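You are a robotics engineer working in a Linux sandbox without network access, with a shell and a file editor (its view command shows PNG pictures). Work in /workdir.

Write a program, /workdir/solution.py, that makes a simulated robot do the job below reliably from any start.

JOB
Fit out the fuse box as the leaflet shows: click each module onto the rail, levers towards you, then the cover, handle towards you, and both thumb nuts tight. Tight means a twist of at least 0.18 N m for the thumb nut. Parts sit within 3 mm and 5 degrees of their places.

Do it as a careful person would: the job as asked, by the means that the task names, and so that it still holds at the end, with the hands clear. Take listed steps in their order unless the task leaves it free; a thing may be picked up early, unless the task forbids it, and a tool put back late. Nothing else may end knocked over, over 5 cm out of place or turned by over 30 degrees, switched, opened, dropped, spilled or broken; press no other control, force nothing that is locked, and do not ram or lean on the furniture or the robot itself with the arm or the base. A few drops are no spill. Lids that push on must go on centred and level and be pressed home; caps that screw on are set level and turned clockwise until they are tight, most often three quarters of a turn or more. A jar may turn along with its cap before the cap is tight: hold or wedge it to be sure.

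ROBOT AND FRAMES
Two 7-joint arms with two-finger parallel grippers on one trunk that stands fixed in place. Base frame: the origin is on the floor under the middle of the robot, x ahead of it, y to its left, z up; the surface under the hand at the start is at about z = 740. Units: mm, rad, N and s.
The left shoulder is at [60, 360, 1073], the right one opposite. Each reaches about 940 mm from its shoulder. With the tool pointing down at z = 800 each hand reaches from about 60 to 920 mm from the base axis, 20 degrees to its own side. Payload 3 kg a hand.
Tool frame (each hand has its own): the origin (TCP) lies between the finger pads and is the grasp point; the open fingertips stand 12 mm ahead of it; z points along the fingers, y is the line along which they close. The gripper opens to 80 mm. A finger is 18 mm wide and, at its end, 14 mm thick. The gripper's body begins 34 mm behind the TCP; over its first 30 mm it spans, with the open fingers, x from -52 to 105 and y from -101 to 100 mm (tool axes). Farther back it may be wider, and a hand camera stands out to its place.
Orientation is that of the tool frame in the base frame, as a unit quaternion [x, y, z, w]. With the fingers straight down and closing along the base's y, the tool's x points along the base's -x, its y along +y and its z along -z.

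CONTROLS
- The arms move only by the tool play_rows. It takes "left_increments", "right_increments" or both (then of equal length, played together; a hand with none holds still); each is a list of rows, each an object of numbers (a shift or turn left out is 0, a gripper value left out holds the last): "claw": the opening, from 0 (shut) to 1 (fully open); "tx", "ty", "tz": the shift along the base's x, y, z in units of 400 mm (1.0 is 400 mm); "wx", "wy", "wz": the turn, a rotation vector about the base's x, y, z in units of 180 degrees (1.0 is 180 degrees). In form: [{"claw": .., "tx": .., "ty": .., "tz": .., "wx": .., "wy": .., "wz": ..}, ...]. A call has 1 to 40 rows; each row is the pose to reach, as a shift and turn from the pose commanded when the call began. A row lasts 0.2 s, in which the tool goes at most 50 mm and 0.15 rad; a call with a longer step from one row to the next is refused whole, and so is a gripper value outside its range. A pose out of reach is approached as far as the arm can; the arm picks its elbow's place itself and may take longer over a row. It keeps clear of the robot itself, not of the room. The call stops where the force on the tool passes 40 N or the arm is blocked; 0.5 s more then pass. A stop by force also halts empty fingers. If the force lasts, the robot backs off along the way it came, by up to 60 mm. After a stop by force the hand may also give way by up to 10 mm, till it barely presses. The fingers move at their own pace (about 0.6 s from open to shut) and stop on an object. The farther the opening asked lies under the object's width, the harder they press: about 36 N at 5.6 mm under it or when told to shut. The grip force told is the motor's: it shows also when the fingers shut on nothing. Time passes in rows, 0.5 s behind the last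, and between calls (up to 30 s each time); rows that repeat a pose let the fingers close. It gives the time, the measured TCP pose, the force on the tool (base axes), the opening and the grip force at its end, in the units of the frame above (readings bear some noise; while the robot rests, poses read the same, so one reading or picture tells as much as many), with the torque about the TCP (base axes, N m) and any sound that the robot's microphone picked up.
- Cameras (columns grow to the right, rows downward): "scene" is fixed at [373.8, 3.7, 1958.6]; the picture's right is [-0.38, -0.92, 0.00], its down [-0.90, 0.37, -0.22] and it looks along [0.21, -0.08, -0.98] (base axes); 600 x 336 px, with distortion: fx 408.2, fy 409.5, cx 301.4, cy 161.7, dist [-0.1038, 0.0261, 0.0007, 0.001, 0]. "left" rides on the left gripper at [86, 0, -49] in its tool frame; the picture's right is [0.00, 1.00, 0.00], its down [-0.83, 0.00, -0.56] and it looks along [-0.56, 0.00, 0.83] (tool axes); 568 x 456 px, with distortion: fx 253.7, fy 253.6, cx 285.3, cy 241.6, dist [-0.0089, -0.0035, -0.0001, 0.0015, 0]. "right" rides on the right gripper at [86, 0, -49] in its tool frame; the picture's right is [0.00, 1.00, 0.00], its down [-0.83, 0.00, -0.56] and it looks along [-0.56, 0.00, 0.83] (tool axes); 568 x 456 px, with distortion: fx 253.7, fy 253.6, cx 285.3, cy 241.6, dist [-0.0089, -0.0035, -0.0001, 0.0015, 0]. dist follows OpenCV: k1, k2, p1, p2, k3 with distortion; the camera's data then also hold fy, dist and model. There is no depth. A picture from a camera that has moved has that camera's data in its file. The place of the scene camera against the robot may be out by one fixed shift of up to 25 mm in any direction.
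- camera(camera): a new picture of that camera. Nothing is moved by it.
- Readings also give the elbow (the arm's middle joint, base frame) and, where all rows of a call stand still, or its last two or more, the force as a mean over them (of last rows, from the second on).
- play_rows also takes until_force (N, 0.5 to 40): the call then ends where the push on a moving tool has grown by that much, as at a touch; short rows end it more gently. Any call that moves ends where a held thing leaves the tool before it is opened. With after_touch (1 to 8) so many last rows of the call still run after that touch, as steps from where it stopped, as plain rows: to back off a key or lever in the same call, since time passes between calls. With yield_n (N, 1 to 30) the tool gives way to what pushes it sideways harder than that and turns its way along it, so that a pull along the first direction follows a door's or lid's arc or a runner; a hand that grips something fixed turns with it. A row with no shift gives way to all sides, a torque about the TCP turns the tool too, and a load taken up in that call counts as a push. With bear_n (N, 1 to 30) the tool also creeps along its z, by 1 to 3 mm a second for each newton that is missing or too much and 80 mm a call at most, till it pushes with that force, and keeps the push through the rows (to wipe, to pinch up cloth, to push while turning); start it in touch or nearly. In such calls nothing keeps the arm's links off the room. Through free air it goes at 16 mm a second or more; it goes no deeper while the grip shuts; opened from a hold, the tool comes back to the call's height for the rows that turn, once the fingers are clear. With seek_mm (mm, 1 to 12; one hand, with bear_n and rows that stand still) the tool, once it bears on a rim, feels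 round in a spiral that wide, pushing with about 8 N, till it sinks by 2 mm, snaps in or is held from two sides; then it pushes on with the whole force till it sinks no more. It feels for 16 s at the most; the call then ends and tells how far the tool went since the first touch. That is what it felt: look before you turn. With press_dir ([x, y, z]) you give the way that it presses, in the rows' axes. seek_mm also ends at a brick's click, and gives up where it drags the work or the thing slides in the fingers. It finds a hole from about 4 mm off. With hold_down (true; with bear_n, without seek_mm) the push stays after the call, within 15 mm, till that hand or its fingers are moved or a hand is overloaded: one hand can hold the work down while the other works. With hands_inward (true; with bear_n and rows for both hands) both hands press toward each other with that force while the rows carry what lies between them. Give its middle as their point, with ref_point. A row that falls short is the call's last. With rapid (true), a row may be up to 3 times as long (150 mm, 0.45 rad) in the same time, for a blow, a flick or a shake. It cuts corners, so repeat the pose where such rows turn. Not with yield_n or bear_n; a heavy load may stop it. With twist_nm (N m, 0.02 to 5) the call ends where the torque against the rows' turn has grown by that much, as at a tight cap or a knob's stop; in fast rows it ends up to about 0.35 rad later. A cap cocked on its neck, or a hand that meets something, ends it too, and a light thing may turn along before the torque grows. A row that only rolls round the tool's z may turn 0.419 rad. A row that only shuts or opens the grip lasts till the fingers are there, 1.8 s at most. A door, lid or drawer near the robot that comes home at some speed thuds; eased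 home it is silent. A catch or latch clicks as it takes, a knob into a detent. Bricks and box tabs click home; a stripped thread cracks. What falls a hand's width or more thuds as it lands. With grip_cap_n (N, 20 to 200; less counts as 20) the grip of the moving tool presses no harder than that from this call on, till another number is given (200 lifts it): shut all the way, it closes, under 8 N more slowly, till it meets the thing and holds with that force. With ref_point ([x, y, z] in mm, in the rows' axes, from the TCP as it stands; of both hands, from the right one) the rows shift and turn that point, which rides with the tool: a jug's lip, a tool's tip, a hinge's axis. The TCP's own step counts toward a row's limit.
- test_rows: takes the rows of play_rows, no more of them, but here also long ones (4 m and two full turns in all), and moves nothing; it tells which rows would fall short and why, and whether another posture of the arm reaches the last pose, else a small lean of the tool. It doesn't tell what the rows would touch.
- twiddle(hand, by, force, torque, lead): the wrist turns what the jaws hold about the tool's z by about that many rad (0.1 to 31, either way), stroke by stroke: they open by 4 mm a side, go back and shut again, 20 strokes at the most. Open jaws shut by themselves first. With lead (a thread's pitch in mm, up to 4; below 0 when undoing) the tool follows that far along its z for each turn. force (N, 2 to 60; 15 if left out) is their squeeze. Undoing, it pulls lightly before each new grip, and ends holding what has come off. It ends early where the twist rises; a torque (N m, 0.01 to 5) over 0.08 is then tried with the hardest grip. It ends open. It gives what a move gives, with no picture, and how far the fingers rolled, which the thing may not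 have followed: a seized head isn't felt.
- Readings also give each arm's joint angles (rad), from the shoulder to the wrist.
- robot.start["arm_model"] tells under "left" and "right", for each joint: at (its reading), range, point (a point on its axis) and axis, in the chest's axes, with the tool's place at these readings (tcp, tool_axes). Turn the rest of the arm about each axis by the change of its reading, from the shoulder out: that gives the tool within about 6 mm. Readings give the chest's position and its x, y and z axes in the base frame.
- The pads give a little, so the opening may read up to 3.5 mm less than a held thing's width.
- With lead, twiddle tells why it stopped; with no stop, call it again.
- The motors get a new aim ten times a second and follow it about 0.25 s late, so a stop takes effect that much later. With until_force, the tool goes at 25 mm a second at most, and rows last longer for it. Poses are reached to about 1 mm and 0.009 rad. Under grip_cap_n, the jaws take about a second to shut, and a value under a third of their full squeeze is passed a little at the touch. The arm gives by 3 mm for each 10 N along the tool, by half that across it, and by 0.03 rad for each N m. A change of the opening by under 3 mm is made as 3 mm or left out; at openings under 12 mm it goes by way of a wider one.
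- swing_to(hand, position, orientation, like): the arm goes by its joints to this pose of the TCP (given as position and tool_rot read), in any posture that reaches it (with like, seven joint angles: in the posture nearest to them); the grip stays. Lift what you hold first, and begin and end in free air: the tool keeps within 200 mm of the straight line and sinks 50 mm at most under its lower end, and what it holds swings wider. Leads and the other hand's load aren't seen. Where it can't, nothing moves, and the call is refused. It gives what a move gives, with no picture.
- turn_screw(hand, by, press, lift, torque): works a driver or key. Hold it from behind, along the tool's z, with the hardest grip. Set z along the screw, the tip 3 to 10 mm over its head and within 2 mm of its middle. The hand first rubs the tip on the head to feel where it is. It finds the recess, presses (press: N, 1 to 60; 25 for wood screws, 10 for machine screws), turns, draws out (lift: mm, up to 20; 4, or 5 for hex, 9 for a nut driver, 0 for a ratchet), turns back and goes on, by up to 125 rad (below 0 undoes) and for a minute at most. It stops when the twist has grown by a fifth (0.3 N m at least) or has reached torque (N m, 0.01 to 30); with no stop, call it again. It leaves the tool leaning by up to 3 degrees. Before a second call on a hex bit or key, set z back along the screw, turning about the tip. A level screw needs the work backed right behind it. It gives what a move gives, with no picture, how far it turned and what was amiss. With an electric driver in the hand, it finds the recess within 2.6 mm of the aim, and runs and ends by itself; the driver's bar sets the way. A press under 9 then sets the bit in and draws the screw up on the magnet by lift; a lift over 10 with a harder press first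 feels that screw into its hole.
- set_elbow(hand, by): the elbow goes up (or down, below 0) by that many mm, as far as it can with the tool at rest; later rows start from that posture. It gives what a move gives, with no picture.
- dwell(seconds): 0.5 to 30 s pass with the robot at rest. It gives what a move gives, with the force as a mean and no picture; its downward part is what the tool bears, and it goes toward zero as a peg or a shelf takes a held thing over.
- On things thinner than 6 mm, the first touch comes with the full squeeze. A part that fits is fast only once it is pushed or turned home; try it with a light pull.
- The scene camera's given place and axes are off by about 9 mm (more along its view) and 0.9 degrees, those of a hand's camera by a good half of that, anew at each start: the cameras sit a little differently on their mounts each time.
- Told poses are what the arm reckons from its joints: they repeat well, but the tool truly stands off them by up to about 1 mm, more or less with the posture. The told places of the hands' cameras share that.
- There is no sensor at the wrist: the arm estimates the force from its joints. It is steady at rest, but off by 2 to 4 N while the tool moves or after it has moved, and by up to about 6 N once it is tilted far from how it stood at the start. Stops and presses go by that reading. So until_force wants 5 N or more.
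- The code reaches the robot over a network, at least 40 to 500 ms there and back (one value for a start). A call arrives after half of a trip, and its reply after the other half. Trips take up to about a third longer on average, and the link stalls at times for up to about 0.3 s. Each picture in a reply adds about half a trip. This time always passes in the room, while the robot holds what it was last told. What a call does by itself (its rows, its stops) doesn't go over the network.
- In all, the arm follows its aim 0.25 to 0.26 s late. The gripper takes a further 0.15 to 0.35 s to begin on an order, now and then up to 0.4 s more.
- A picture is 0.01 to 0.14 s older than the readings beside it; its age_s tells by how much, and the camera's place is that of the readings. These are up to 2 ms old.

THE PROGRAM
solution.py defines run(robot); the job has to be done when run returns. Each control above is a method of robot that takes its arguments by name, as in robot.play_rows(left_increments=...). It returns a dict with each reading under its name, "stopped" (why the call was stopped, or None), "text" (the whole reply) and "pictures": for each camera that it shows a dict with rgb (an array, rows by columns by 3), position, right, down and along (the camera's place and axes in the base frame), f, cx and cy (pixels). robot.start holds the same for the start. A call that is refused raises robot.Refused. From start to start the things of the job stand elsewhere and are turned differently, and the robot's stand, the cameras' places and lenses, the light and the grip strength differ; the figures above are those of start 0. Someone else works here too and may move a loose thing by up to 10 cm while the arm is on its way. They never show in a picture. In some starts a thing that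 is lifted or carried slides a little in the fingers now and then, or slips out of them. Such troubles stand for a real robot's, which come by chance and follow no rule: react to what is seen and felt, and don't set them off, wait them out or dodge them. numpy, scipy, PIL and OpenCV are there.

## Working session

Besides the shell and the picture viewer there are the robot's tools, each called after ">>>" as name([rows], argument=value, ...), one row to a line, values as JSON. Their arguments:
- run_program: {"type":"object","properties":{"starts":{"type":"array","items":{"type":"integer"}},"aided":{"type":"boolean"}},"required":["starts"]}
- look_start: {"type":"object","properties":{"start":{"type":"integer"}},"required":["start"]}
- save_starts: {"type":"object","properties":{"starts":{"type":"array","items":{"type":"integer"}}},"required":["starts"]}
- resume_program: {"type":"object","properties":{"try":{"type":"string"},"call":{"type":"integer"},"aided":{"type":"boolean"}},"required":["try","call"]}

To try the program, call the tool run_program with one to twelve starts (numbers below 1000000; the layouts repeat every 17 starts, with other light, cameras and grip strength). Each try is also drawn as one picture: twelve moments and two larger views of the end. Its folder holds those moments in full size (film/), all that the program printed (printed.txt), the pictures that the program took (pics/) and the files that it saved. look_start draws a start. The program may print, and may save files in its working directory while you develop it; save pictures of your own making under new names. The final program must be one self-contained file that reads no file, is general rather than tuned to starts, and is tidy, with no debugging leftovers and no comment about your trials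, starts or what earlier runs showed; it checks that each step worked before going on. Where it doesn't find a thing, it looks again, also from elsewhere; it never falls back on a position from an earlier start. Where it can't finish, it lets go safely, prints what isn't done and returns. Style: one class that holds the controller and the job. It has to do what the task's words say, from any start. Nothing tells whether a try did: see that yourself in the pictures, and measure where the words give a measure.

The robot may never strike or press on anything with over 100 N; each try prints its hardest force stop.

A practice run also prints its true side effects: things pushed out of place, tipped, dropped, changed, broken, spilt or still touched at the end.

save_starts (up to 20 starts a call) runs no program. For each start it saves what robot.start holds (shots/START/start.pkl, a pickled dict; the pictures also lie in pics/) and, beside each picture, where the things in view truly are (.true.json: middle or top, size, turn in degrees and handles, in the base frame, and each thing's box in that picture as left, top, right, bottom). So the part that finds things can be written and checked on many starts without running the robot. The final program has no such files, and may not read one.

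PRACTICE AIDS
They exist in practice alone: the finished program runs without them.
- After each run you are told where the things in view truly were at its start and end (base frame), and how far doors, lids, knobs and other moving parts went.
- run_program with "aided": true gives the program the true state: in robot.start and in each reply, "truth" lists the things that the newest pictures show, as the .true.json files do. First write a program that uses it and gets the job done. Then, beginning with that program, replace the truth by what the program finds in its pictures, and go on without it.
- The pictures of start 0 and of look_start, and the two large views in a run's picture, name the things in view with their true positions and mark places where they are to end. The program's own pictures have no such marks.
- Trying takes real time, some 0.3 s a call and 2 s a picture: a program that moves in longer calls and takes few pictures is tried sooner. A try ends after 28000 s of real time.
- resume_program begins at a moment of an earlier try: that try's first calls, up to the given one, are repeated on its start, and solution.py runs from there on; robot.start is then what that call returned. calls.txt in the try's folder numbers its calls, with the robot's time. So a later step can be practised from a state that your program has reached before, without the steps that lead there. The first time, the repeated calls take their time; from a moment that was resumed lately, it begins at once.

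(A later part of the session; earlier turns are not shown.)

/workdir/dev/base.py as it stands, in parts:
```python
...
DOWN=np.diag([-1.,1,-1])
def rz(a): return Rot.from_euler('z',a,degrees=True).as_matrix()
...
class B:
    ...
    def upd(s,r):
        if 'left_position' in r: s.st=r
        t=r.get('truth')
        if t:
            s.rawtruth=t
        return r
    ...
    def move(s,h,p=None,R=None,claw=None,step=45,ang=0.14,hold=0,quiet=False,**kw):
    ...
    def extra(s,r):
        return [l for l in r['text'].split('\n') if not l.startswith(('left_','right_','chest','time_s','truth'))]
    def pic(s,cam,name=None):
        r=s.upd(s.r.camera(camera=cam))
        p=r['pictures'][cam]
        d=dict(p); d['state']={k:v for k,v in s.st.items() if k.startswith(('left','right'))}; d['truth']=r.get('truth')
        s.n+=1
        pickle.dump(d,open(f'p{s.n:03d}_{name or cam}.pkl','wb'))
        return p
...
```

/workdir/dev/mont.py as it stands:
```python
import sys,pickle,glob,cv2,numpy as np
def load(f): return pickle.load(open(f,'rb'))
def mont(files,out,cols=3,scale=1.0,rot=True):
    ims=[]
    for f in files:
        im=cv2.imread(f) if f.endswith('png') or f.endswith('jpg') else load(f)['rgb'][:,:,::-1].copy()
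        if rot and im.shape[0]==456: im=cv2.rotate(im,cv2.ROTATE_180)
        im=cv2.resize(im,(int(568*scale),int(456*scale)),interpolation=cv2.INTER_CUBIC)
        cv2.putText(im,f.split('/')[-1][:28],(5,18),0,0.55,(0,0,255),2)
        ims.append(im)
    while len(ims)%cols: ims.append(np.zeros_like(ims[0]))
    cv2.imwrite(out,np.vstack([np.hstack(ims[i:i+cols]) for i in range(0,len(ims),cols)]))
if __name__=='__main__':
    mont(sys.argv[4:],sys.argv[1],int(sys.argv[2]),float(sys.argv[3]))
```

>>> run_program(starts=[0], aided=true)

```text
start 0: the program ran to its end; ended at 104 s after 67 calls; force stops 0; side effects: none; picture: runs/005_start0/film.png
truly, at the start (base frame, mm): fuse box case middle [675.0, -170.0, 779.0], turned -90.0 degrees; fuse box cover middle [715.0, -539.0, 755.0], turned -92.0 degrees; red isolator middle [733.0, 70.0, 784.0], turned -90.0 degrees; grey trip switch middle [853.0, 278.0, 758.0], turned 43.0 degrees; black breaker middle [617.0, 145.0, 784.0], turned -90.0 degrees; purple breaker middle [733.0, 123.0, 784.0], turned -90.0 degrees; blue breaker middle [617.0, 61.0, 784.0], turned -90.0 degrees; orange breaker middle [617.0, 229.0, 784.0], turned -90.0 degrees; yellow breaker middle [733.0, 167.0, 784.0], turned -90.0 degrees; green breaker middle [617.0, 187.0, 784.0], turned -90.0 degrees; blank module middle [518.0, 325.0, 749.0], turned 143.0 degrees; thumb nut middle [487.0, -443.0, 748.0], turned 175.0 degrees; thumb nut middle [511.0, -328.0, 748.0], turned 69.0 degrees; breaker holder middle [675.0, 145.0, 752.0], turned -90.0 degrees; leaflet middle [968.0, -170.0, 873.0], turned -90.0 degrees
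truly, at the end (base frame, mm): fuse box case middle [675.0, -170.0, 779.0], turned -90.0 degrees; fuse box cover middle [715.0, -539.0, 755.0], turned -92.0 degrees; red isolator middle [733.0, 70.0, 784.0], turned -90.0 degrees; grey trip switch middle [853.0, 278.0, 758.0], turned 43.0 degrees; black breaker middle [677.0, -152.0, 800.0], turned -90.0 degrees; purple breaker middle [733.0, 123.0, 784.0], turned -90.0 degrees; blue breaker middle [676.0, -188.0, 799.0], turned -90.0 degrees; orange breaker middle [617.0, 229.0, 784.0], turned -90.0 degrees; yellow breaker middle [733.0, 167.0, 784.0], turned -90.0 degrees; green breaker middle [676.0, -241.0, 800.0], turned -90.0 degrees; blank module middle [518.0, 325.0, 749.0], turned 143.0 degrees; thumb nut middle [511.0, -328.0, 748.0], turned 69.0 degrees; leaflet middle [968.0, -170.0, 873.0], turned -90.0 degrees; breaker holder middle [675.0, 145.0, 752.0], turned -90.0 degrees
0.24 -0.41 -0.32] F [-0.5, -0.9, 0.2] M [-0.1, -0.25, -0.02] w 58.1 0.0 stop None []
right -> [617. 187. 830.] err [-0.4 -0.5 -0.5] [ 0.16 -0.    0.32] F [-0.3, 0.7, 1.7] M [-0.22, -0.2, 0.07] w 58.1 0.1 stop None []
right -> [617. 187. 806.] err [0.1 0.2 0.7] [ 0.08  0.08 -0.16] F [-0.2, -0.1, 1.8] M [-0.19, -0.09, 0.07] w 58.1 0.0 stop None []
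right still {} [617.2, 187.1, 806.2] [-0.706, 0.708, 0.001, -0.001] F [-0.3, -0.8, 2.1] M [-0.1, -0.13, 0.09] w 45.1 35.8 stop None t 77.4 []
right -> [617. 187. 900.] err [-0.3  0.6 -0.4] [ 0.    0.16 -0.16] F [0.8, -0.2, 0.3] M [-0.13, 0.11, -0.05] w 45.1 36.1 stop None []
right -> [ 675.  -240.5  900. ] err [0.1 0.4 0.8] [-0.16  0.    0.16] F [-0.2, -0.4, 0.4] M [0.0, -0.02, 0.01] w 45.1 35.9 stop None []
right -> [ 675.  -240.5  835. ] err [ 0.4 -0.4  0.1] [ 0.16 -0.16  0.  ] F [-0.6, -0.1, 0.6] M [-0.14, -0.21, 0.25] w 45.1 35.9 stop None []
right -> [ 675.  -240.5  810. ] err [ 0.1 -0.8 14.7] [ 0.16 -0.16  0.16] F [1.1, -1.1, 1.7] M [-0.01, -0.02, 0.26] w 45.1 36.0 stop stopped in row 6 (right hand): the force on the tool changed by as much as was asked; the commanded pose now lies on the row's line, as far along as the tool got ["stopped in row 6 (right hand): the force on the tool changed by as much as was asked; the commanded pose now lies on the row's line, as far along as the tool got"]
   TRUTH [('green breaker', [675.0, -241.0, 803.0], -90.0, 0, [765.0, 841.0])]
right still {'bear_n': 10} [675.5, -241.2, 824.4] [0.708, -0.707, -0.001, -0.001] F [-2.2, -1.8, 9.9] M [-0.05, 0.14, 0.26] w 45.1 36.1 stop None t 89.8 []
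right still {'bear_n': 15} [675.7, -240.9, 823.0] [0.708, -0.707, 0.001, -0.002] F [-1.3, -2.6, 12.7] M [-0.04, 0.1, 0.22] w 45.1 35.7 stop None t 92.3 []
right still {'bear_n': 20} [676.0, -240.9, 822.2] [0.708, -0.707, 0.0, -0.001] F [-4.0, -3.1, 18.8] M [-0.08, 0.2, 0.22] w 45.1 35.8 stop None t 94.7 []
right still {'bear_n': 30} [676.3, -240.9, 822.0] [0.708, -0.707, -0.001, 0.0] F [-7.2, -4.1, 28.8] M [-0.1, 0.49, 0.21] w 45.1 35.4 stop None t 97.2 []
   TRUTH [('green breaker', [676.0, -241.0, 800.0], -90.0, 1, [762.0, 838.0])]
right still {} [676.5, -241.0, 822.0] [0.707, -0.707, -0.003, 0.001] F [0.4, -0.8, 1.9] M [-0.03, -0.01, 0.17] w 53.9 0.1 stop None t 101.2 []
right -> [ 675.  -240.5  900. ] err [ -1.3   0.2 -15.1] [-0.08 -0.24  0.  ] F [1.5, -1.1, 0.4] M [-0.09, 0.11, -0.23] w 53.9 0.2 stop None []
   TRUTH [('green breaker', [676.0, -241.0, 800.0], -90.0, 1, [762.0, 838.0])]
```

```bash
cd /workdir; d=$(ls -d runs/* | tail -1); cut -c1-420 $d/printed.txt; python3 dev/mont.py /tmp/a.png 5 0.7 $d/p0*.pkl
```

```text
left -> [ 500.  450. 1050.] err [ 0.5 -1.1 -0.1] [0. 0. 0.] F [-0.2, 1.5, -1.0] M [-0.05, -0.01, -0.16] w 80.1 0.1 stop None []
right -> [617.  61. 900.] err [0.1 0.9 0.3] [0. 0. 0.] F [1.0, -0.7, 1.7] M [-0.09, 0.04, -0.03] w 58.1 0.0 stop None []
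right -> [617.  61. 830.] err [-0.4 -0.6 -0.3] [0.   0.   0.16] F [-0.2, 0.6, 2.5] M [-0.15, -0.01, 0.0] w 58.1 0.0 stop None []
right -> [617.  61. 806.] err [ 0.4 -0.1  0.2] [0. 0. 0.] F [-0.3, 0.5, 1.5] M [-0.15, -0.15, 0.02] w 58.1 0.0 stop None []
right still {} [617.3, 60.9, 806.3] [0.707, -0.707, 0.001, -0.001] F [-0.1, 0.2, 1.4] M [-0.11, -0.08, -0.01] w 45.1 36.5 stop None t 11.5 []
right -> [617.  61. 900.] err [-0.6 -0.1 -1.2] [0. 0. 0.] F [1.4, -0.2, -1.0] M [0.02, 0.22, 0.01] w 45.1 36.5 stop None []
right -> [ 675. -188.  900.] err [ 0.6 -0.2  1.1] [ 0.08  0.24 -0.32] F [0.2, 1.0, -0.1] M [-0.13, 0.04, 0.09] w 45.1 36.2 stop None []
right -> [ 675. -188.  835.] err [-0.6  0.2 -0.1] [-0.24 -0.08  0.16] F [0.0, 0.2, 1.3] M [-0.09, -0.12, -0.05] w 45.1 35.6 stop None []
right -> [ 675. -188.  810.] err [ 0.5 -0.1 14.9] [-0.24 -0.08  0.  ] F [-0.2, 1.2, 2.1] M [-0.17, -0.15, -0.14] w 45.1 36.1 stop stopped in row 6 (right hand): the force on the tool changed by as much as was asked; the commanded pose now lies on the row's line, as far along as the tool got ["stopped in row 6 (right hand): the force on the tool changed by as much as was asked; the commanded pose now lies on the row's
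   TRUTH [('blue breaker', [675.0, -188.0, 803.0], -90.0, 0, [765.0, 840.0])]
right still {'bear_n': 10} [675.6, -188.0, 824.6] [-0.707, 0.707, -0.003, -0.001] F [-3.1, 0.3, 8.2] M [-0.22, -0.04, -0.14] w 45.1 36.3 stop None t 23.1 []
right still {'bear_n': 15} [675.8, -187.8, 822.8] [0.707, -0.707, 0.003, 0.002] F [-3.1, -0.5, 13.7] M [-0.3, 0.03, -0.14] w 45.1 36.1 stop None t 25.6 []
right still {'bear_n': 20} [676.2, -188.0, 822.3] [0.707, -0.707, 0.002, 0.002] F [-6.1, -1.9, 20.5] M [-0.24, 0.12, -0.07] w 45.1 35.8 stop None t 28.0 []
right still {'bear_n': 30} [676.9, -188.0, 821.6] [-0.707, 0.707, 0.001, -0.002] F [-4.1, -2.4, 29.1] M [-0.16, 0.54, -0.11] w 45.1 36.0 stop None t 30.5 []
   TRUTH [('blue breaker', [676.0, -188.0, 799.0], -90.0, 1, [761.0, 838.0])]
right still {} [676.9, -188.0, 821.6] [-0.707, 0.707, 0.002, -0.003] F [0.6, 1.1, 1.8] M [-0.15, -0.04, -0.01] w 53.9 0.0 stop None t 34.4 []
right -> [ 675. -188.  900.] err [ -1.7  -0.2 -15.1] [ 0.08 -0.24  0.  ] F [0.6, -1.1, -0.6] M [0.09, 0.02, 0.03] w 53.9 0.1 stop None []
   TRUTH [('blue breaker', [676.0, -188.0, 799.0], -90.0, 1, [761.0, 838.0])]
right -> [617. 145. 900.] err [ 0.6 -0.4  0.7] [-0.   -0.16 -0.16] F [0.4, -1.4, 1.2] M [0.1, -0.1, -0.05] w 58.1 0.0 stop None []
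right -> [617. 145. 830.] err [-1.2  0.2  0. ] [-0.   -0.16  0.  ] F [0.2, -0.7, 1.2] M [-0.04, -0.05, 0.1] w 58.1 0.1 stop None []
right -> [617. 145. 806.] err [0.3 0.6 0.1] [-0.   -0.16  0.  ] F [0.6, 0.4, 1.2] M [-0.02, 0.01, 0.15] w 58.1 0.0 stop None []
right still {} [617.1, 145.5, 805.7] [-0.707, 0.707, 0.0, 0.0] F [0.9, 0.3, 1.3] M [-0.01, 0.02, 0.17] w 45.1 36.6 stop None t 44.4 []
right -> [617. 145. 900.] err [ 0.3 -0.3 -0.5] [-0.16  0.    0.  ] F [0.4, 0.5, -0.6] M [-0.17, 0.07, -0.03] w 45.1 36.6 stop None []
right -> [ 676.5 -152.   900. ] err [-0.5  0.1  0.1] [0.   0.16 0.16] F [0.3, 0.4, 0.6] M [-0.17, -0.08, 0.08] w 45.1 35.9 stop None []
right -> [ 676.5 -152.   835. ] err [0.9 0.1 0.6] [0.   0.16 0.08] F [0.4, -0.1, 1.5] M [0.0, -0.04, 0.04] w 45.1 35.9 stop None []
right -> [ 676.5 -152.   810. ] err [ 0.4  0.6 13.3] [-0.08  0.08  0.08] F [2.6, -1.0, 0.7] M [0.02, 0.02, 0.07] w 45.1 35.8 stop stopped in row 6 (right hand): the force on the tool changed by as much as was asked; the commanded pose now lies on the row's line, as far along as the tool got ["stopped in row 6 (right hand): the force on the tool changed by as much as was asked; the commanded pose now lies on the row's
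   TRUTH [('black breaker', [676.0, -152.0, 802.0], -90.0, 0, [764.0, 839.0])]
right still {'bear_n': 10} [677.0, -151.4, 823.2] [-0.707, 0.707, 0.001, -0.001] F [-0.2, -0.5, 7.5] M [0.0, 0.05, 0.02] w 45.1 36.1 stop None t 56.4 []
right still {'bear_n': 15} [676.9, -151.7, 822.1] [-0.707, 0.707, 0.004, -0.002] F [-2.7, -1.5, 14.9] M [-0.12, 0.48, 0.07] w 45.1 35.9 stop None t 58.8 []
right still {'bear_n': 20} [676.9, -151.6, 822.0] [-0.707, 0.707, 0.003, -0.002] F [-6.1, -3.6, 19.8] M [-0.12, 0.54, 0.13] w 45.1 35.6 stop None t 61.2 []
right still {'bear_n': 30} [677.1, -151.5, 821.9] [-0.707, 0.707, 0.004, -0.003] F [-9.2, -5.1, 29.3] M [-0.18, 0.66, 0.07] w 45.1 36.1 stop None t 63.6 []
   TRUTH [('black breaker', [677.0, -152.0, 800.0], -90.0, 1, [762.0, 838.0])]
right still {} [677.4, -151.6, 822.0] [0.707, -0.707, -0.007, 0.004] F [0.0, -1.0, 2.0] M [-0.02, -0.17, 0.06] w 53.9 0.1 stop None t 67.2 []
right -> [ 676.5 -152.   900. ] err [ -1.4  -0.3 -14.6] [ 0.08 -0.73  0.16] F [0.9, 0.4, 1.0] M [-0.11, -0.01, -0.05] w 53.9 0.0 stop None []
   TRUTH [('black breaker', [677.0, -152.0, 800.0], -90.0, 1, [762.0, 838.0])]
right -> [617. 187. 900.] err [ 1.  -0.2  0.8] [-0.24 -0.41 -0.32] F [-0.5, -0.9, 0.2] M [-0.1, -0.25, -0.02] w 58.1 0.0 stop None []
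right -> [617. 187. 830.] err [-0.4 -0.5 -0.5] [ 0.16 -0.    0.32] F [-0.3, 0.7, 1.7] M [-0.22, -0.2, 0.07] w 58.1 0.1 stop None []
right -> [617. 187. 806.] err [0.1 0.2 0.7] [ 0.08  0.08 -0.16] F [-0.2, -0.1, 1.8] M [-0.19, -0.09, 0.07] w 58.1 0.0 stop None []
right still {} [617.2, 187.1, 806.2] [-0.706, 0.708, 0.001, -0.001] F [-0.3, -0.8, 2.1] M [-0.1, -0.13, 0.09] w 45.1 35.8 stop None t 77.4 []
right -> [617. 187. 900.] err [-0.3  0.6 -0.4] [ 0.    0.16 -0.16] F [0.8, -0.2, 0.3] M [-0.13, 0.11, -0.05] w 45.1 36.1 stop None []
right -> [ 675.  -240.5  900. ] err [0.1 0.4 0.8] [-0.16  0.    0.16] F [-0.2, -0.4, 0.4] M [0.0, -0.02, 0.01] w 45.1 35.9 stop None []
right -> [ 675.  -240.5  835. ] err [ 0.4 -0.4  0.1] [ 0.16 -0.16  0.  ] F [-0.6, -0.1, 0.6] M [-0.14, -0.21, 0.25] w 45.1 35.9 stop None []
right -> [ 675.  -240.5  810. ] err [ 0.1 -0.8 14.7] [ 0.16 -0.16  0.16] F [1.1, -1.1, 1.7] M [-0.01, -0.02, 0.26] w 45.1 36.0 stop stopped in row 6 (right hand): the force on the tool changed by as much as was asked; the commanded pose now lies on the row's line, as far along as the tool got ["stopped in row 6 (right hand): the force on the tool changed by as much as was asked; the commanded pose now lies on the row
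   TRUTH [('green breaker', [675.0, -241.0, 803.0], -90.0, 0, [765.0, 841.0])]
right still {'bear_n': 10} [675.5, -241.2, 824.4] [0.708, -0.707, -0.001, -0.001] F [-2.2, -1.8, 9.9] M [-0.05, 0.14, 0.26] w 45.1 36.1 stop None t 89.8 []
right still {'bear_n': 15} [675.7, -240.9, 823.0] [0.708, -0.707, 0.001, -0.002] F [-1.3, -2.6, 12.7] M [-0.04, 0.1, 0.22] w 45.1 35.7 stop None t 92.3 []
right still {'bear_n': 20} [676.0, -240.9, 822.2] [0.708, -0.707, 0.0, -0.001] F [-4.0, -3.1, 18.8] M [-0.08, 0.2, 0.22] w 45.1 35.8 stop None t 94.7 []
right still {'bear_n': 30} [676.3, -240.9, 822.0] [0.708, -0.707, -0.001, 0.0] F [-7.2, -4.1, 28.8] M [-0.1, 0.49, 0.21] w 45.1 35.4 stop None t 97.2 []
   TRUTH [('green breaker', [676.0, -241.0, 800.0], -90.0, 1, [762.0, 838.0])]
right still {} [676.5, -241.0, 822.0] [0.707, -0.707, -0.003, 0.001] F [0.4, -0.8, 1.9] M [-0.03, -0.01, 0.17] w 53.9 0.1 stop None t 101.2 []
right -> [ 675.  -240.5  900. ] err [ -1.3   0.2 -15.1] [-0.08 -0.24  0.  ] F [1.5, -1.1, 0.4] M [-0.09, 0.11, -0.23] w 53.9 0.2 stop None []
   TRUTH [('green breaker', [676.0, -241.0, 800.0], -90.0, 1, [762.0, 838.0])]
```

View /tmp/a.png

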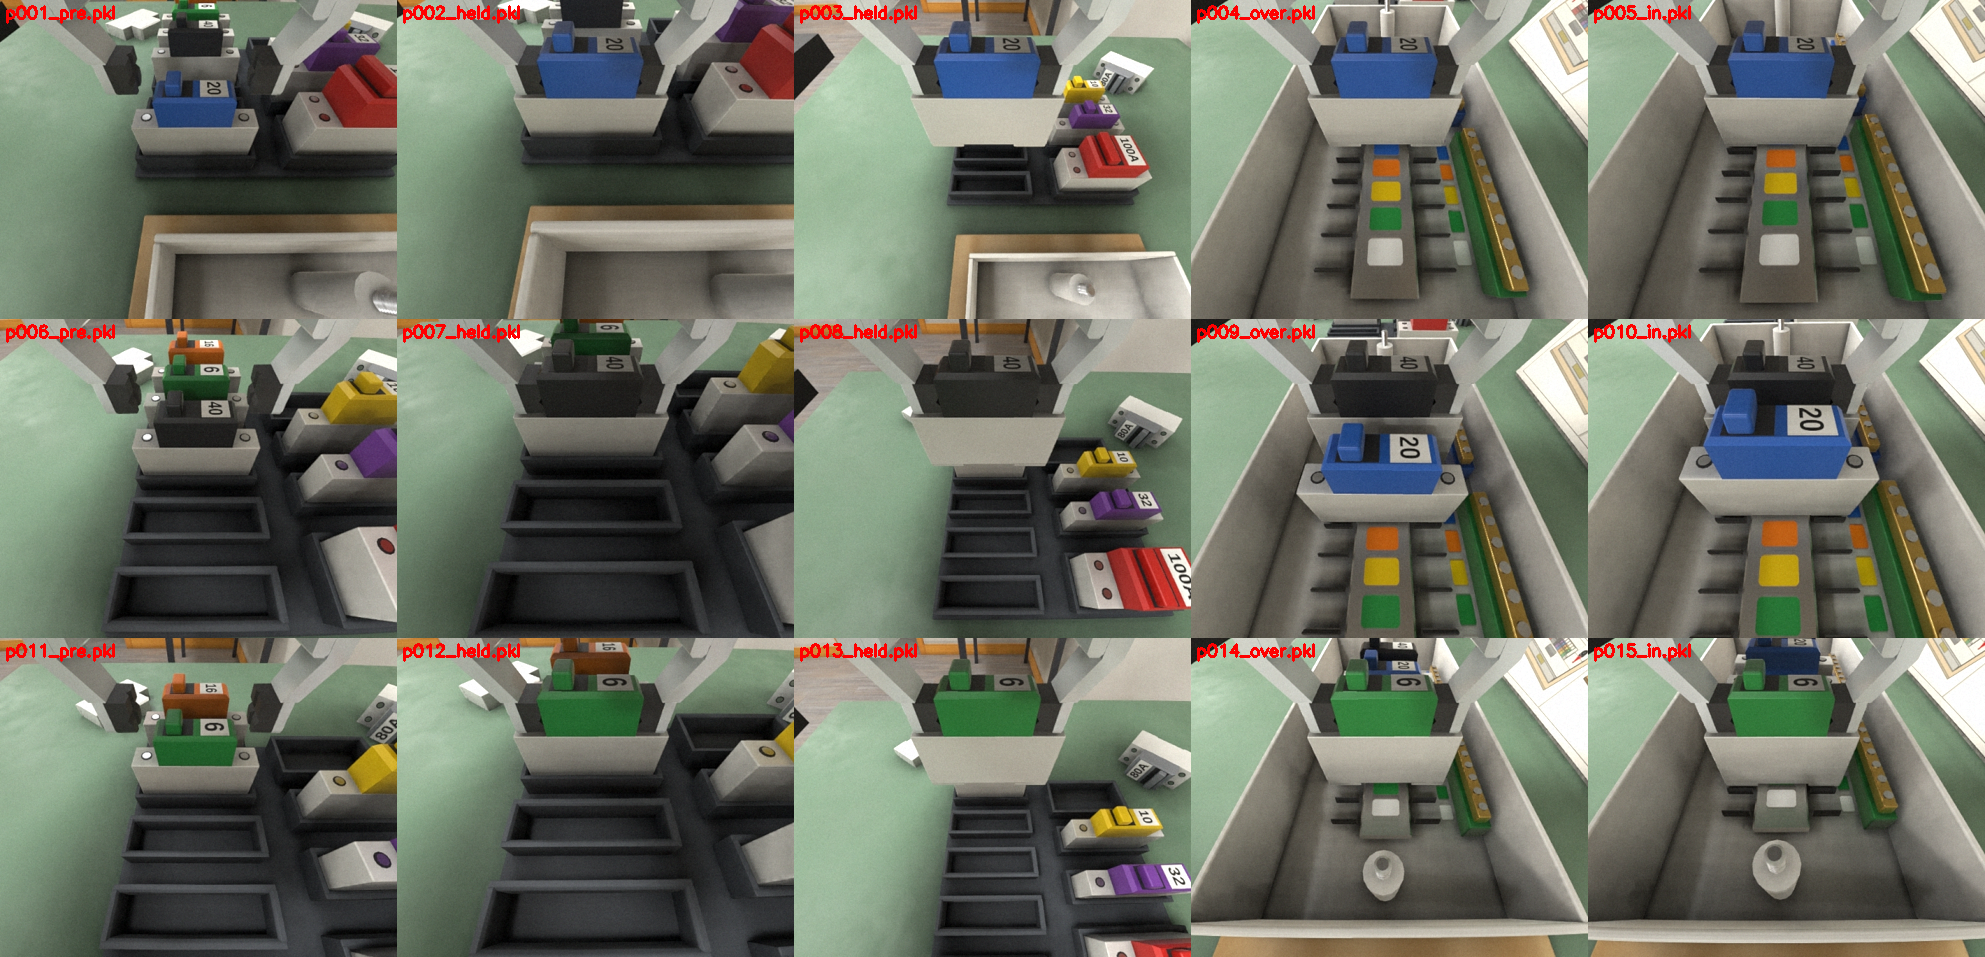

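```bash
cd /workdir; cat >> dev/base.py <<'E'
def _rel(s,h,d,n=1,hold=3,w=(0,0,0),claw=None,**kw):
    rows=[]
    for i in list(range(1,n+1))+[n]*hold:
        rows.append(dict(zip(['tx','ty','tz','wx','wy','wz'],[float(x) for x in np.r_[np.array(d)*i/n/400,np.array(w)*i/n/180]])))
        if claw is not None: rows[-1]['claw']=claw/80
    r=s.upd(s.r.play_rows(**{h+'_increments':rows},**kw))
    print(h,'rel',d,kw,r[h+'_position'],r[h+'_tool_rot'],'F',r[h+'_force'],'M',r[h+'_moment'],'w',r[h+'_grip_width'],'t',r['time_s'],s.extra(r)); return r
B.rel=_rel
E
cat > dev/e3.py <<'E'
def run(robot):
    b=B(robot)
    T={t['name']:t for t in robot.start['truth']}
    c=np.array(T['fuse box case']['centre'])
    b.move('left',[500,450,1050],DOWN)
    h='right'; R=rz(90)@DOWN
    for name,y,err in (('blue breaker',-18,[0,0]),('black breaker',18,[-1,0]),('green breaker',-72,[0,0])):
        m=np.array(T[name]['centre'])
        b.move(h,[m[0],m[1],900],R,claw=58,quiet=True)
        b.move(h,[m[0],m[1],830],R,quiet=True)
        b.move(h,[m[0],m[1],805],R,step=10,quiet=True)
        b.still(h,6,claw=0)
        b.move(h,[m[0],m[1],900],R,step=25,quiet=True)
        x,y=c[0]+err[0],c[1]+y+err[1]
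        b.move(h,[x,y,900],R,quiet=True); 
        b.move(h,[x,y,826],R,step=20)
        if name[:2]=='bl':
            for i in range(14):
                r=b.rel(h,[0,0,-2])
                if r['stopped']: break
        else:
            b.move(h,[x,y,810],R,step=3,until_force=6)
            b.still(h,15,bear_n=30,yield_n=2)
            r=b.upd(robot.dwell(seconds=1)); print(r['right_position'],r['right_force'])
            b.rel(h,[0,0,0]); b.rel(h,[0,0,2]); b.rel(h,[0,0,2])
        b.pic(h,'in'); b.tr(name,h)
        b.still(h,4,claw=54)
        b.move(h,[x,y,900],R,step=25); b.tr(name,h)
E
cat dev/base.py dev/e3.py > solution.py
```

```text
(no output)
```

>>> run_program(starts=[0], aided=true)

```text
start 0: the program ran to its end; ended at 115 s after 70 calls; force stops 3, the hardest at 42 N; side effects: none; picture: runs/006_start0/film.png
truly, at the start (base frame, mm): fuse box case middle [675.0, -170.0, 779.0], turned -90.0 degrees; fuse box cover middle [715.0, -539.0, 755.0], turned -92.0 degrees; red isolator middle [733.0, 70.0, 784.0], turned -90.0 degrees; grey trip switch middle [853.0, 278.0, 758.0], turned 43.0 degrees; black breaker middle [617.0, 145.0, 784.0], turned -90.0 degrees; purple breaker middle [733.0, 123.0, 784.0], turned -90.0 degrees; blue breaker middle [617.0, 61.0, 784.0], turned -90.0 degrees; orange breaker middle [617.0, 229.0, 784.0], turned -90.0 degrees; yellow breaker middle [733.0, 167.0, 784.0], turned -90.0 degrees; green breaker middle [617.0, 187.0, 784.0], turned -90.0 degrees; blank module middle [518.0, 325.0, 749.0], turned 143.0 degrees; thumb nut middle [487.0, -443.0, 748.0], turned 175.0 degrees; thumb nut middle [511.0, -328.0, 748.0], turned 69.0 degrees; breaker holder middle [675.0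, 145.0, 752.0], turned -90.0 degrees; leaflet middle [968.0, -170.0, 873.0], turned -90.0 degrees
truly, at the end (base frame, mm): fuse box case middle [675.0, -170.0, 779.0], turned -90.0 degrees; fuse box cover middle [715.0, -539.0, 755.0], turned -92.0 degrees; red isolator middle [733.0, 70.0, 784.0], turned -90.0 degrees; grey trip switch middle [853.0, 278.0, 758.0], turned 43.0 degrees; black breaker middle [675.0, -152.0, 797.0], turned -90.0 degrees; purple breaker middle [733.0, 123.0, 784.0], turned -90.0 degrees; blue breaker middle [677.0, -188.0, 800.0], turned -90.0 degrees; orange breaker middle [617.0, 229.0, 784.0], turned -90.0 degrees; yellow breaker middle [733.0, 167.0, 784.0], turned -90.0 degrees; green breaker middle [675.0, -242.0, 797.0], turned -90.0 degrees; blank module middle [518.0, 325.0, 749.0], turned 143.0 degrees; thumb nut middle [511.0, -328.0, 748.0], turned 69.0 degrees; leaflet middle [968.0, -170.0, 873.0], turned -90.0 degrees; breaker holder middle [675.0, 145.0, 752.0], turned -90.0 degrees
], -90.0, 0, [759.0, 834.0])]
right still {} [616.5, 187.5, 805.9] [0.709, -0.705, 0.0, -0.001] F [2.8, 0.5, 5.4] M [-0.13, 0.33, -0.06] w 45.1 35.8 stop None t 91.2 ['stops so far: 2, the hardest at 42 N']
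right -> [ 675. -242.  826.] err [-0.3  0.  -0.4] [ 0.16 -0.    0.  ] F [0.5, -1.2, 0.8] M [-0.09, 0.11, 0.02] w 45.1 36.3 stop None ['stops so far: 2, the hardest at 42 N']
right -> [ 675. -242.  810.] err [ 0.6  0.  14.3] [ 0.24 -0.08  0.16] F [1.8, -0.6, 0.5] M [-0.11, 0.0, 0.07] w 45.1 35.8 stop stopped in row 3 (right hand): the force on the tool changed by as much as was asked; the commanded pose now lies on the row's line, as far along as the tool got ['stops so far: 2, the hardest at 42 N', "stopped in row 3 (right hand): the force on the tool changed by as much as was asked; the commanded pose now lies on the row's line, as far along as the tool got"]
right still {'bear_n': 30, 'yield_n': 2} [676.0, -241.7, 818.6] [0.707, -0.707, -0.002, 0.006] F [1.4, 0.0, 2.0] M [0.02, 0.11, -0.03] w 45.1 35.9 stop stopped in row 10 (right hand): the force on the tool passed its limit at 40 N (the readings are from after the stop); the commanded pose is now the measured one t 101.7 ['heard: snap', 'stops so far: 3, the hardest at 42 N', 'stopped in row 10 (right hand): the force on the tool passed its limit at 40 N (the readings are from after the stop); the commanded pose is now the measured one']
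[676.0, -241.7, 818.6] [1.1, -0.3, 1.6]
right rel [0, 0, 0] {} [676.0, -241.7, 818.6] [0.707, -0.707, -0.003, 0.005] F [1.0, -0.4, 1.3] M [0.04, -0.05, -0.02] w 45.1 t 105.1 ['stops so far: 3, the hardest at 42 N']
right rel [0, 0, 2] {} [676.0, -241.7, 818.6] [0.707, -0.707, -0.003, 0.005] F [1.6, -0.3, -4.3] M [0.06, -0.06, -0.03] w 45.1 t 106.8 ['stops so far: 3, the hardest at 42 N']
right rel [0, 0, 2] {} [676.1, -241.7, 818.6] [0.707, -0.707, -0.003, 0.005] F [1.7, -0.2, -10.4] M [0.06, -0.1, -0.03] w 45.1 t 108.4 ['stops so far: 3, the hardest at 42 N']
   TRUTH [('green breaker', [675.0, -242.0, 797.0], -90.0, 1, [759.0, 835.0])]
right still {} [676.2, -241.7, 818.7] [-0.707, 0.707, 0.004, -0.006] F [1.3, -0.1, 1.3] M [-0.03, -0.05, -0.02] w 53.9 0.1 stop None t 112.3 ['stops so far: 3, the hardest at 42 N']
right -> [ 675. -242.  900.] err [ 0.1 -0.3  3.6] [-0.16  0.49  0.  ] F [1.2, 0.7, -0.2] M [-0.18, 0.08, -0.02] w 53.9 0.0 stop None ['stops so far: 3, the hardest at 42 N']
   TRUTH [('green breaker', [675.0, -242.0, 797.0], -90.0, 1, [759.0, 835.0])]
```

```bash
cd /workdir; d=$(ls -d runs/* | tail -1); cut -c1-400 $d/printed.txt | head -42
```

```text
left -> [ 500.  450. 1050.] err [-0.1 -0.1 -0.1] [-0.23 -0.11  0.  ] F [0.3, -1.9, -0.3] M [0.34, 0.03, -0.16] w 80.1 0.2 stop None []
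right still {} [617.1, 60.8, 805.8] [-0.707, 0.707, -0.001, 0.001] F [0.4, -2.6, 5.5] M [0.06, 0.26, -0.06] w 44.7 36.0 stop None t 10.1 []
right -> [ 675. -188.  826.] err [ 0.3 -0.4  0.7] [ 0.32 -0.16  0.  ] F [0.3, 2.3, 1.5] M [0.1, 0.09, 0.09] w 45.1 36.1 stop None []
right rel [0, 0, -2] {} [675.2, -188.7, 825.5] [0.707, -0.707, -0.001, -0.004] F [0.3, 2.7, 3.7] M [0.1, -0.03, 0.12] w 45.1 t 18.7 []
right rel [0, 0, -2] {} [675.1, -188.7, 824.8] [0.707, -0.707, -0.001, -0.004] F [-0.1, 2.7, 5.6] M [0.09, -0.01, 0.1] w 45.1 t 20.3 []
right rel [0, 0, -2] {} [675.1, -188.6, 824.0] [-0.707, 0.707, 0.001, 0.003] F [-1.8, 2.0, 8.9] M [0.08, 0.09, 0.14] w 45.1 t 21.9 []
right rel [0, 0, -2] {} [675.4, -188.6, 823.7] [-0.707, 0.707, 0.001, 0.002] F [-3.1, 1.4, 11.7] M [0.07, 0.14, 0.12] w 45.1 t 23.5 []
right rel [0, 0, -2] {} [675.9, -188.6, 822.8] [-0.707, 0.707, 0.001, 0.002] F [-3.5, 1.3, 13.7] M [0.05, 0.09, 0.13] w 45.1 t 25.1 []
right rel [0, 0, -2] {} [676.2, -188.6, 822.3] [0.707, -0.707, -0.002, -0.002] F [-4.4, 1.0, 17.7] M [-0.01, 0.55, 0.15] w 45.1 t 26.7 []
right rel [0, 0, -2] {} [676.3, -188.5, 822.3] [0.707, -0.707, -0.001, -0.001] F [-3.9, 0.6, 18.8] M [-0.04, 0.11, 0.08] w 45.1 t 28.4 []
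right rel [0, 0, -2] {} [676.4, -188.6, 822.2] [0.707, -0.707, -0.002, -0.002] F [-4.0, 1.6, 22.0] M [-0.02, 0.17, 0.08] w 45.1 t 30.0 []
right rel [0, 0, -2] {} [676.5, -188.4, 822.1] [-0.707, 0.707, 0.001, 0.0] F [-6.3, 0.1, 26.6] M [-0.13, 0.42, 0.09] w 45.1 t 31.7 []
right rel [0, 0, -2] {} [676.6, -188.5, 822.0] [-0.707, 0.707, 0.002, 0.001] F [-6.4, 0.9, 30.1] M [-0.09, 0.49, 0.09] w 45.1 t 33.3 []
right rel [0, 0, -2] {} [676.8, -188.3, 821.7] [0.707, -0.707, -0.003, 0.001] F [-6.6, 0.7, 33.9] M [-0.16, 0.72, 0.09] w 45.1 t 35.0 []
right rel [0, 0, -2] {} [676.9, -188.2, 821.7] [0.707, -0.707, -0.003, 0.003] F [-7.6, 0.2, 37.8] M [-0.2, 0.85, 0.08] w 45.1 t 36.5 []
right rel [0, 0, -2] {} [677.3, -188.4, 821.8] [0.707, -0.707, -0.007, 0.005] F [-1.9, 1.6, 3.5] M [-0.01, 0.23, 0.16] w 45.1 t 37.7 ['stops so far: 1, the hardest at 40 N', 'stopped in row 2 (right hand): the force on the tool passed its limit at 40 N (the readings are from after the stop); the commanded pose is now the measured one']
   TRUTH [('blue breaker', [677.0, -188.0, 800.0], -90.0, 1, [762.0, 838.0])]
right still {} [677.3, -188.4, 822.1] [-0.706, 0.708, 0.004, -0.004] F [-0.5, 0.5, 5.0] M [-0.07, 0.08, 0.09] w 53.9 0.3 stop None t 40.7 ['stops so far: 1, the hardest at 40 N']
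right -> [ 675. -188.  900.] err [ 0.3  0.  -1.4] [-0.16 -0.16  0.  ] F [0.0, -0.7, 0.3] M [-0.03, -0.03, -0.05] w 53.9 0.1 stop None ['stops so far: 1, the hardest at 40 N']
   TRUTH [('blue breaker', [677.0, -188.0, 800.0], -90.0, 1, [762.0, 838.0])]
right still {} [616.5, 144.5, 806.1] [-0.706, 0.708, 0.001, 0.001] F [0.4, 1.2, 3.4] M [-0.18, 0.0, 0.08] w 45.1 36.0 stop None t 50.3 ['stops so far: 1, the hardest at 40 N']
right -> [ 674. -152.  826.] err [-0.3 -0.3 -0.1] [ 0.    0.16 -0.16] F [0.8, -0.9, 0.1] M [-0.14, -0.34, 0.0] w 45.1 36.0 stop None ['stops so far: 1, the hardest at 40 N']
right rel [0, 0, -2] {} [674.0, -152.6, 825.0] [-0.706, 0.708, 0.003, -0.001] F [0.2, -1.1, 3.2] M [-0.15, -0.27, 0.02] w 45.1 t 57.5 ['stops so far: 1, the hardest at 40 N']
right rel [0, 0, -2] {} [674.0, -152.5, 824.5] [-0.706, 0.708, 0.003, -0.001] F [-0.5, -1.1, 6.1] M [-0.18, -0.24, 0.04] w 45.1 t 59.2 ['stops so far: 1, the hardest at 40 N']
right rel [0, 0, -2] {} [674.2, -152.5, 824.2] [-0.707, 0.707, 0.003, -0.001] F [-1.4, -1.5, 8.4] M [-0.18, -0.16, 0.03] w 45.1 t 60.8 ['stops so far: 1, the hardest at 40 N']
right rel [0, 0, -2] {} [674.5, -152.6, 823.2] [-0.707, 0.707, 0.002, -0.002] F [-2.4, -1.8, 11.4] M [-0.22, -0.13, 0.01] w 45.1 t 62.4 ['stops so far: 1, the hardest at 40 N']
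right rel [0, 0, -2] {} [674.5, -152.5, 822.8] [-0.707, 0.707, 0.001, -0.001] F [-1.4, -2.6, 13.6] M [-0.25, -0.09, 0.03] w 45.1 t 64.0 ['stops so far: 1, the hardest at 40 N']
right rel [0, 0, -2] {} [674.8, -152.2, 822.4] [0.707, -0.707, -0.001, 0.002] F [-2.6, -3.3, 16.2] M [-0.27, -0.03, 0.03] w 45.1 t 65.6 ['stops so far: 1, the hardest at 40 N']
right rel [0, 0, -2] {} [675.2, -152.0, 819.6] [0.707, -0.707, 0.0, 0.001] F [-1.5, -3.6, 14.2] M [-0.26, -0.17, 0.02] w 45.1 t 67.3 ['heard: snap', 'stops so far: 1, the hardest at 40 N']
right rel [0, 0, -2] {} [675.1, -152.1, 818.5] [-0.707, 0.707, 0.0, 0.0] F [-2.4, -2.6, 16.3] M [-0.27, -0.05, 0.05] w 45.1 t 68.9 ['stops so far: 1, the hardest at 40 N']
right rel [0, 0, -2] {} [675.1, -152.0, 818.4] [-0.707, 0.707, -0.001, 0.0] F [-4.0, -3.3, 18.5] M [-0.22, -0.65, -0.07] w 45.1 t 70.5 ['stops so far: 1, the hardest at 40 N']
right rel [0, 0, -2] {} [675.1, -152.0, 818.4] [-0.707, 0.707, 0.0, 0.001] F [-5.4, -3.2, 22.0] M [-0.07, -0.62, 0.03] w 45.1 t 72.2 ['stops so far: 1, the hardest at 40 N']
right rel [0, 0, -2] {} [675.2, -152.0, 818.4] [-0.707, 0.707, 0.0, 0.001] F [-6.6, -4.8, 25.8] M [-0.12, -0.6, -0.06] w 45.1 t 73.8 ['stops so far: 1, the hardest at 40 N']
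right rel [0, 0, -2] {} [675.3, -152.0, 818.4] [-0.707, 0.707, 0.0, 0.001] F [-10.3, -5.2, 30.7] M [0.04, -0.6, 0.03] w 45.1 t 75.6 ['stops so far: 1, the hardest at 40 N']
right rel [0, 0, -2] {} [675.4, -152.0, 818.4] [-0.707, 0.707, 0.0, 0.001] F [-9.6, -5.3, 33.0] M [0.08, -0.44, -0.06] w 45.1 t 77.2 ['stops so far: 1, the hardest at 40 N']
right rel [0, 0, -2] {} [675.5, -152.0, 818.4] [-0.707, 0.707, 0.0, 0.001] F [-5.3, -1.6, 5.7] M [-0.04, -0.32, -0.05] w 45.1 t 78.3 ['stops so far: 2, the hardest at 42 N', 'stopped in row 2 (right hand): the force on the tool passed its limit at 42 N (the readings are from after the stop); the commanded pose is now the measured one']
   TRUTH [('black breaker', [675.0, -152.0, 797.0], -90.0, 0, [759.0, 834.0])]
right still {} [675.4, -151.9, 818.5] [-0.707, 0.707, 0.0, 0.001] F [-0.5, -0.1, 0.9] M [-0.09, -0.2, -0.02] w 53.9 0.2 stop None t 81.7 ['stops so far: 2, the hardest at 42 N']
right -> [ 674. -152.  900.] err [ 0.6 -0.8 -1.2] [ 0.08 -0.08  0.  ] F [0.3, 0.5, -0.6] M [-0.11, -0.02, -0.05] w 53.9 0.0 stop None ['stops so far: 2, the hardest at 42 N']
   TRUTH [('black breaker', [675.0, -152.0, 797.0], -90.0, 0, [759.0, 834.0])]
right still {} [616.5, 187.5, 805.9] [0.709, -0.705, 0.0, -0.001] F [2.8, 0.5, 5.4] M [-0.13, 0.33, -0.06] w 45.1 35.8 stop None t 91.2 ['stops so far: 2, the hardest at 42 N']
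right -> [ 675. -242.  826.] err [-0.3  0.  -0.4] [ 0.16 -0.    0.  ] F [0.5, -1.2, 0.8] M [-0.09, 0.11, 0.02] w 45.1 36.3 stop None ['stops so far: 2, the hardest at 42 N']
```

```bash
cd /workdir; cat > dev/e4.py <<'E'
def run(robot):
    b=B(robot)
    T={t['name']:t for t in robot.start['truth']}
    c=np.array(T['fuse box case']['centre'])
    b.move('left',[500,450,1050],DOWN)
    h='right'
    cv=T['fuse box cover']; yaw=cv['yaw']+90
    R=rz(yaw+90)@DOWN; g=np.array(cv['centre'])+rz(yaw)@[-51.5,0,0]
    b.move(h,[g[0],g[1],900],R,claw=40,quiet=True)
    b.move(h,[g[0],g[1],800],R); b.pic(h,'pre')
    b.move(h,[g[0],g[1],763],R,step=10)
    b.still(h,6,claw=0); b.pic(h,'held')
    b.move(h,[g[0],g[1],790],R,step=10); b.pic(h,'held'); b.tr('cover',h)
    b.move(h,[g[0],g[1],900],R,step=25); b.tr('cover',h)
    R=rz(90)@DOWN; x,y=c[0]-51.5,c[1]
    b.move(h,[x,y,900],R,step=25); b.pic(h,'over'); b.tr('cover',h)
    b.move(h,[x,y,850],R,step=20); b.pic(h,'over')
    b.move(h,[x,y,805],R,step=3,until_force=8); b.tr('cover',h)
    b.still(h,8,bear_n=10,yield_n=2); b.pic(h,'in'); b.tr('cover',h)
    b.still(h,4,claw=30)
    b.move(h,[x,y,900],R,step=25); b.tr('cover',h)
    for n,s in zip([t for t in robot.start['truth'] if t['name']=='thumb nut'],(-1,1)):
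        m=np.array(n['centre']); R=DOWN
        b.move(h,[m[0],m[1],900],R,claw=45,quiet=True)
        b.move(h,[m[0],m[1],790],R); b.pic(h,'pre')
        b.move(h,[m[0],m[1],755],R,step=10)
        b.still(h,6,claw=0)
        b.move(h,[m[0],m[1],880],R,step=25); b.pic(h,'held')
        x,y=c[0],c[1]+s*140
        b.move(h,[x,y,880],R); b.move(h,[x,y,842],R,step=15); b.pic(h,'over')
        b.move(h,[x,y,815],R,step=2,until_force=6); b.tr('nut',h)
        b.still(h,8,bear_n=6); b.tr('nut',h)
        for k in range(4):
            r=b.upd(robot.twiddle(hand=h,by=12.0,force=15,torque=0.25,lead=1.0))
            print('tw',r[h+'_position'],r[h+'_tool_rot'],r[h+'_force'],r[h+'_moment'],r[h+'_grip_width'],r['time_s'],r['stopped'],b.extra(r)); b.tr('nut',h)
            if 'twist' in r['text'] or 'tight' in r['text']: break
        b.pic(h,'done')
        b.still(h,4,claw=45)
        b.move(h,[x,y,900],None,step=25)
E
sed -i 's/l\[:260\]/l[:500]/' dev/base.py; cat dev/base.py dev/e4.py > solution.py
```

```text
(no output)
```

>>> run_program(starts=[0], aided=true)

```text
start 0: the program ran to its end; ended at 443 s after 75 calls; force stops 0; side effects: none; picture: runs/007_start0/film.png
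truly, at the start (base frame, mm): fuse box case middle [675.0, -170.0, 779.0], turned -90.0 degrees; fuse box cover middle [715.0, -539.0, 755.0], turned -92.0 degrees; red isolator middle [733.0, 70.0, 784.0], turned -90.0 degrees; grey trip switch middle [853.0, 278.0, 758.0], turned 43.0 degrees; black breaker middle [617.0, 145.0, 784.0], turned -90.0 degrees; purple breaker middle [733.0, 123.0, 784.0], turned -90.0 degrees; blue breaker middle [617.0, 61.0, 784.0], turned -90.0 degrees; orange breaker middle [617.0, 229.0, 784.0], turned -90.0 degrees; yellow breaker middle [733.0, 167.0, 784.0], turned -90.0 degrees; green breaker middle [617.0, 187.0, 784.0], turned -90.0 degrees; blank module middle [518.0, 325.0, 749.0], turned 143.0 degrees; thumb nut middle [487.0, -443.0, 748.0], turned 175.0 degrees; thumb nut middle [511.0, -328.0, 748.0], turned 69.0 degrees; breaker holder middle [675.0, 145.0, 752.0], turned -90.0 degrees; leaflet middle [968.0, -170.0, 873.0], turned -90.0 degrees
truly, at the end (base frame, mm): fuse box case middle [674.0, -170.0, 779.0], turned -90.0 degrees; fuse box cover middle [674.0, -170.0, 814.0], turned -90.0 degrees; red isolator middle [733.0, 70.0, 784.0], turned -90.0 degrees; grey trip switch middle [853.0, 278.0, 758.0], turned 43.0 degrees; black breaker middle [617.0, 145.0, 784.0], turned -90.0 degrees; purple breaker middle [733.0, 123.0, 784.0], turned -90.0 degrees; blue breaker middle [617.0, 61.0, 784.0], turned -90.0 degrees; orange breaker middle [617.0, 229.0, 784.0], turned -90.0 degrees; yellow breaker middle [733.0, 167.0, 784.0], turned -90.0 degrees; green breaker middle [617.0, 187.0, 784.0], turned -90.0 degrees; blank module middle [518.0, 325.0, 749.0], turned 143.0 degrees; thumb nut middle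 [674.0, -310.0, 817.0], turned 132.0 degrees; thumb nut middle [674.0, -30.0, 817.0], turned 23.0 degrees; breaker holder middle [675.0, 145.0, 752.0], turned -90.0 degrees; leaflet middle [968.0, -170.0, 873.0], turned -90.0 degrees
[1.2, -1.4, 1.1] M [0.0, -0.01, -0.05] w 23.5 36.2 stop None t 251.3 []
right -> [ 511. -328.  880.] err [-0.2 -0.2  0.2] [ 0.23 -0.23  0.11] F [1.0, 0.2, -0.1] M [-0.06, 0.12, 0.01] w 23.5 35.3 stop None []
right -> [675. -30. 880.] err [-0.3  0.9  0.1] [ 0.   -0.23  0.  ] F [-0.1, -0.1, -1.1] M [-0.06, -0.2, 0.01] w 23.5 36.2 stop None []
right -> [675. -30. 842.] err [ 0.  -0.7  0.4] [-0.11 -0.11  0.  ] F [0.2, -1.0, 1.6] M [-0.04, 0.01, 0.15] w 23.5 35.9 stop None []
right -> [675. -30. 815.] err [-0.3  0.3 14.3] [-0.11  0.    0.  ] F [0.2, -0.6, 1.1] M [0.0, 0.0, 0.29] w 23.5 36.0 stop stopped in row 8 (right hand): the force on the tool changed by as much as was asked; the commanded pose now lies on the row's line, as far along as the tool got ["stopped in row 8 (right hand): the force on the tool changed by as much as was asked; the commanded pose now lies on the row's line, as far along as the tool got"]
   TRUTH [('thumb nut', [675.0, -30.0, 824.0], 68.0, 0, [815.0, 832.0])]
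right still {'bear_n': 6} [674.8, -29.6, 829.3] [0.0, 1.0, -0.001, 0.0] F [-4.8, -2.3, 7.2] M [-0.02, 0.01, 0.26] w 23.5 36.2 stop None t 263.6 []
   TRUTH [('thumb nut', [675.0, -30.0, 824.0], 68.0, 0, [815.0, 832.0])]
tw [675.2, -29.9, 826.6] [-0.275, 0.962, -0.001, -0.007] [1.2, -0.5, 0.9] [-0.17, -0.05, -0.02] 37.8 315.5 None ['fingers rolled: 12.008', 'strokes: 6']
   TRUTH [('thumb nut', [675.0, -30.0, 822.0], 100.0, 0, [813.0, 830.0])]
tw [675.0, -30.0, 824.3] [-0.531, 0.848, -0.001, -0.009] [1.2, -1.0, 0.3] [0.15, 0.08, -0.06] 37.8 368.0 None ['fingers rolled: 12.008', 'strokes: 6']
   TRUTH [('thumb nut', [675.0, -30.0, 820.0], 131.0, 0, [811.0, 828.0])]
tw [674.4, -30.1, 822.3] [0.67, 0.743, -0.009, 0.001] [1.9, -1.0, 0.6] [-0.02, 0.06, -0.24] 37.8 412.0 None ['fingers rolled: 12.008', 'strokes: 5']
   TRUTH [('thumb nut', [675.0, -30.0, 818.0], 163.0, 0, [809.0, 826.0])]
tw [674.4, -29.7, 822.4] [0.025, 1.0, -0.001, -0.008] [1.0, 0.3, -0.3] [-0.15, -0.05, -0.13] 37.2 438.8 the twist at the wrist rose to the torque asked for ['fingers rolled: 2.269', 'strokes: 3', 'stopped: the twist at the wrist rose to the torque asked for']
   TRUTH [('thumb nut', [674.0, -30.0, 817.0], 23.0, 0, [809.0, 826.0])]
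right still {} [674.4, -29.7, 822.4] [0.025, 1.0, -0.001, -0.008] F [0.8, 0.4, -0.3] M [-0.14, -0.06, -0.13] w 45.1 0.1 stop None t 441.6 []
right -> [675. -30. 900.] err [-0.3  0.   0. ] [-0.   -0.11  0.  ] F [1.1, -0.5, -0.1] M [-0.2, 0.01, -0.1] w 45.1 0.2 stop None []
```

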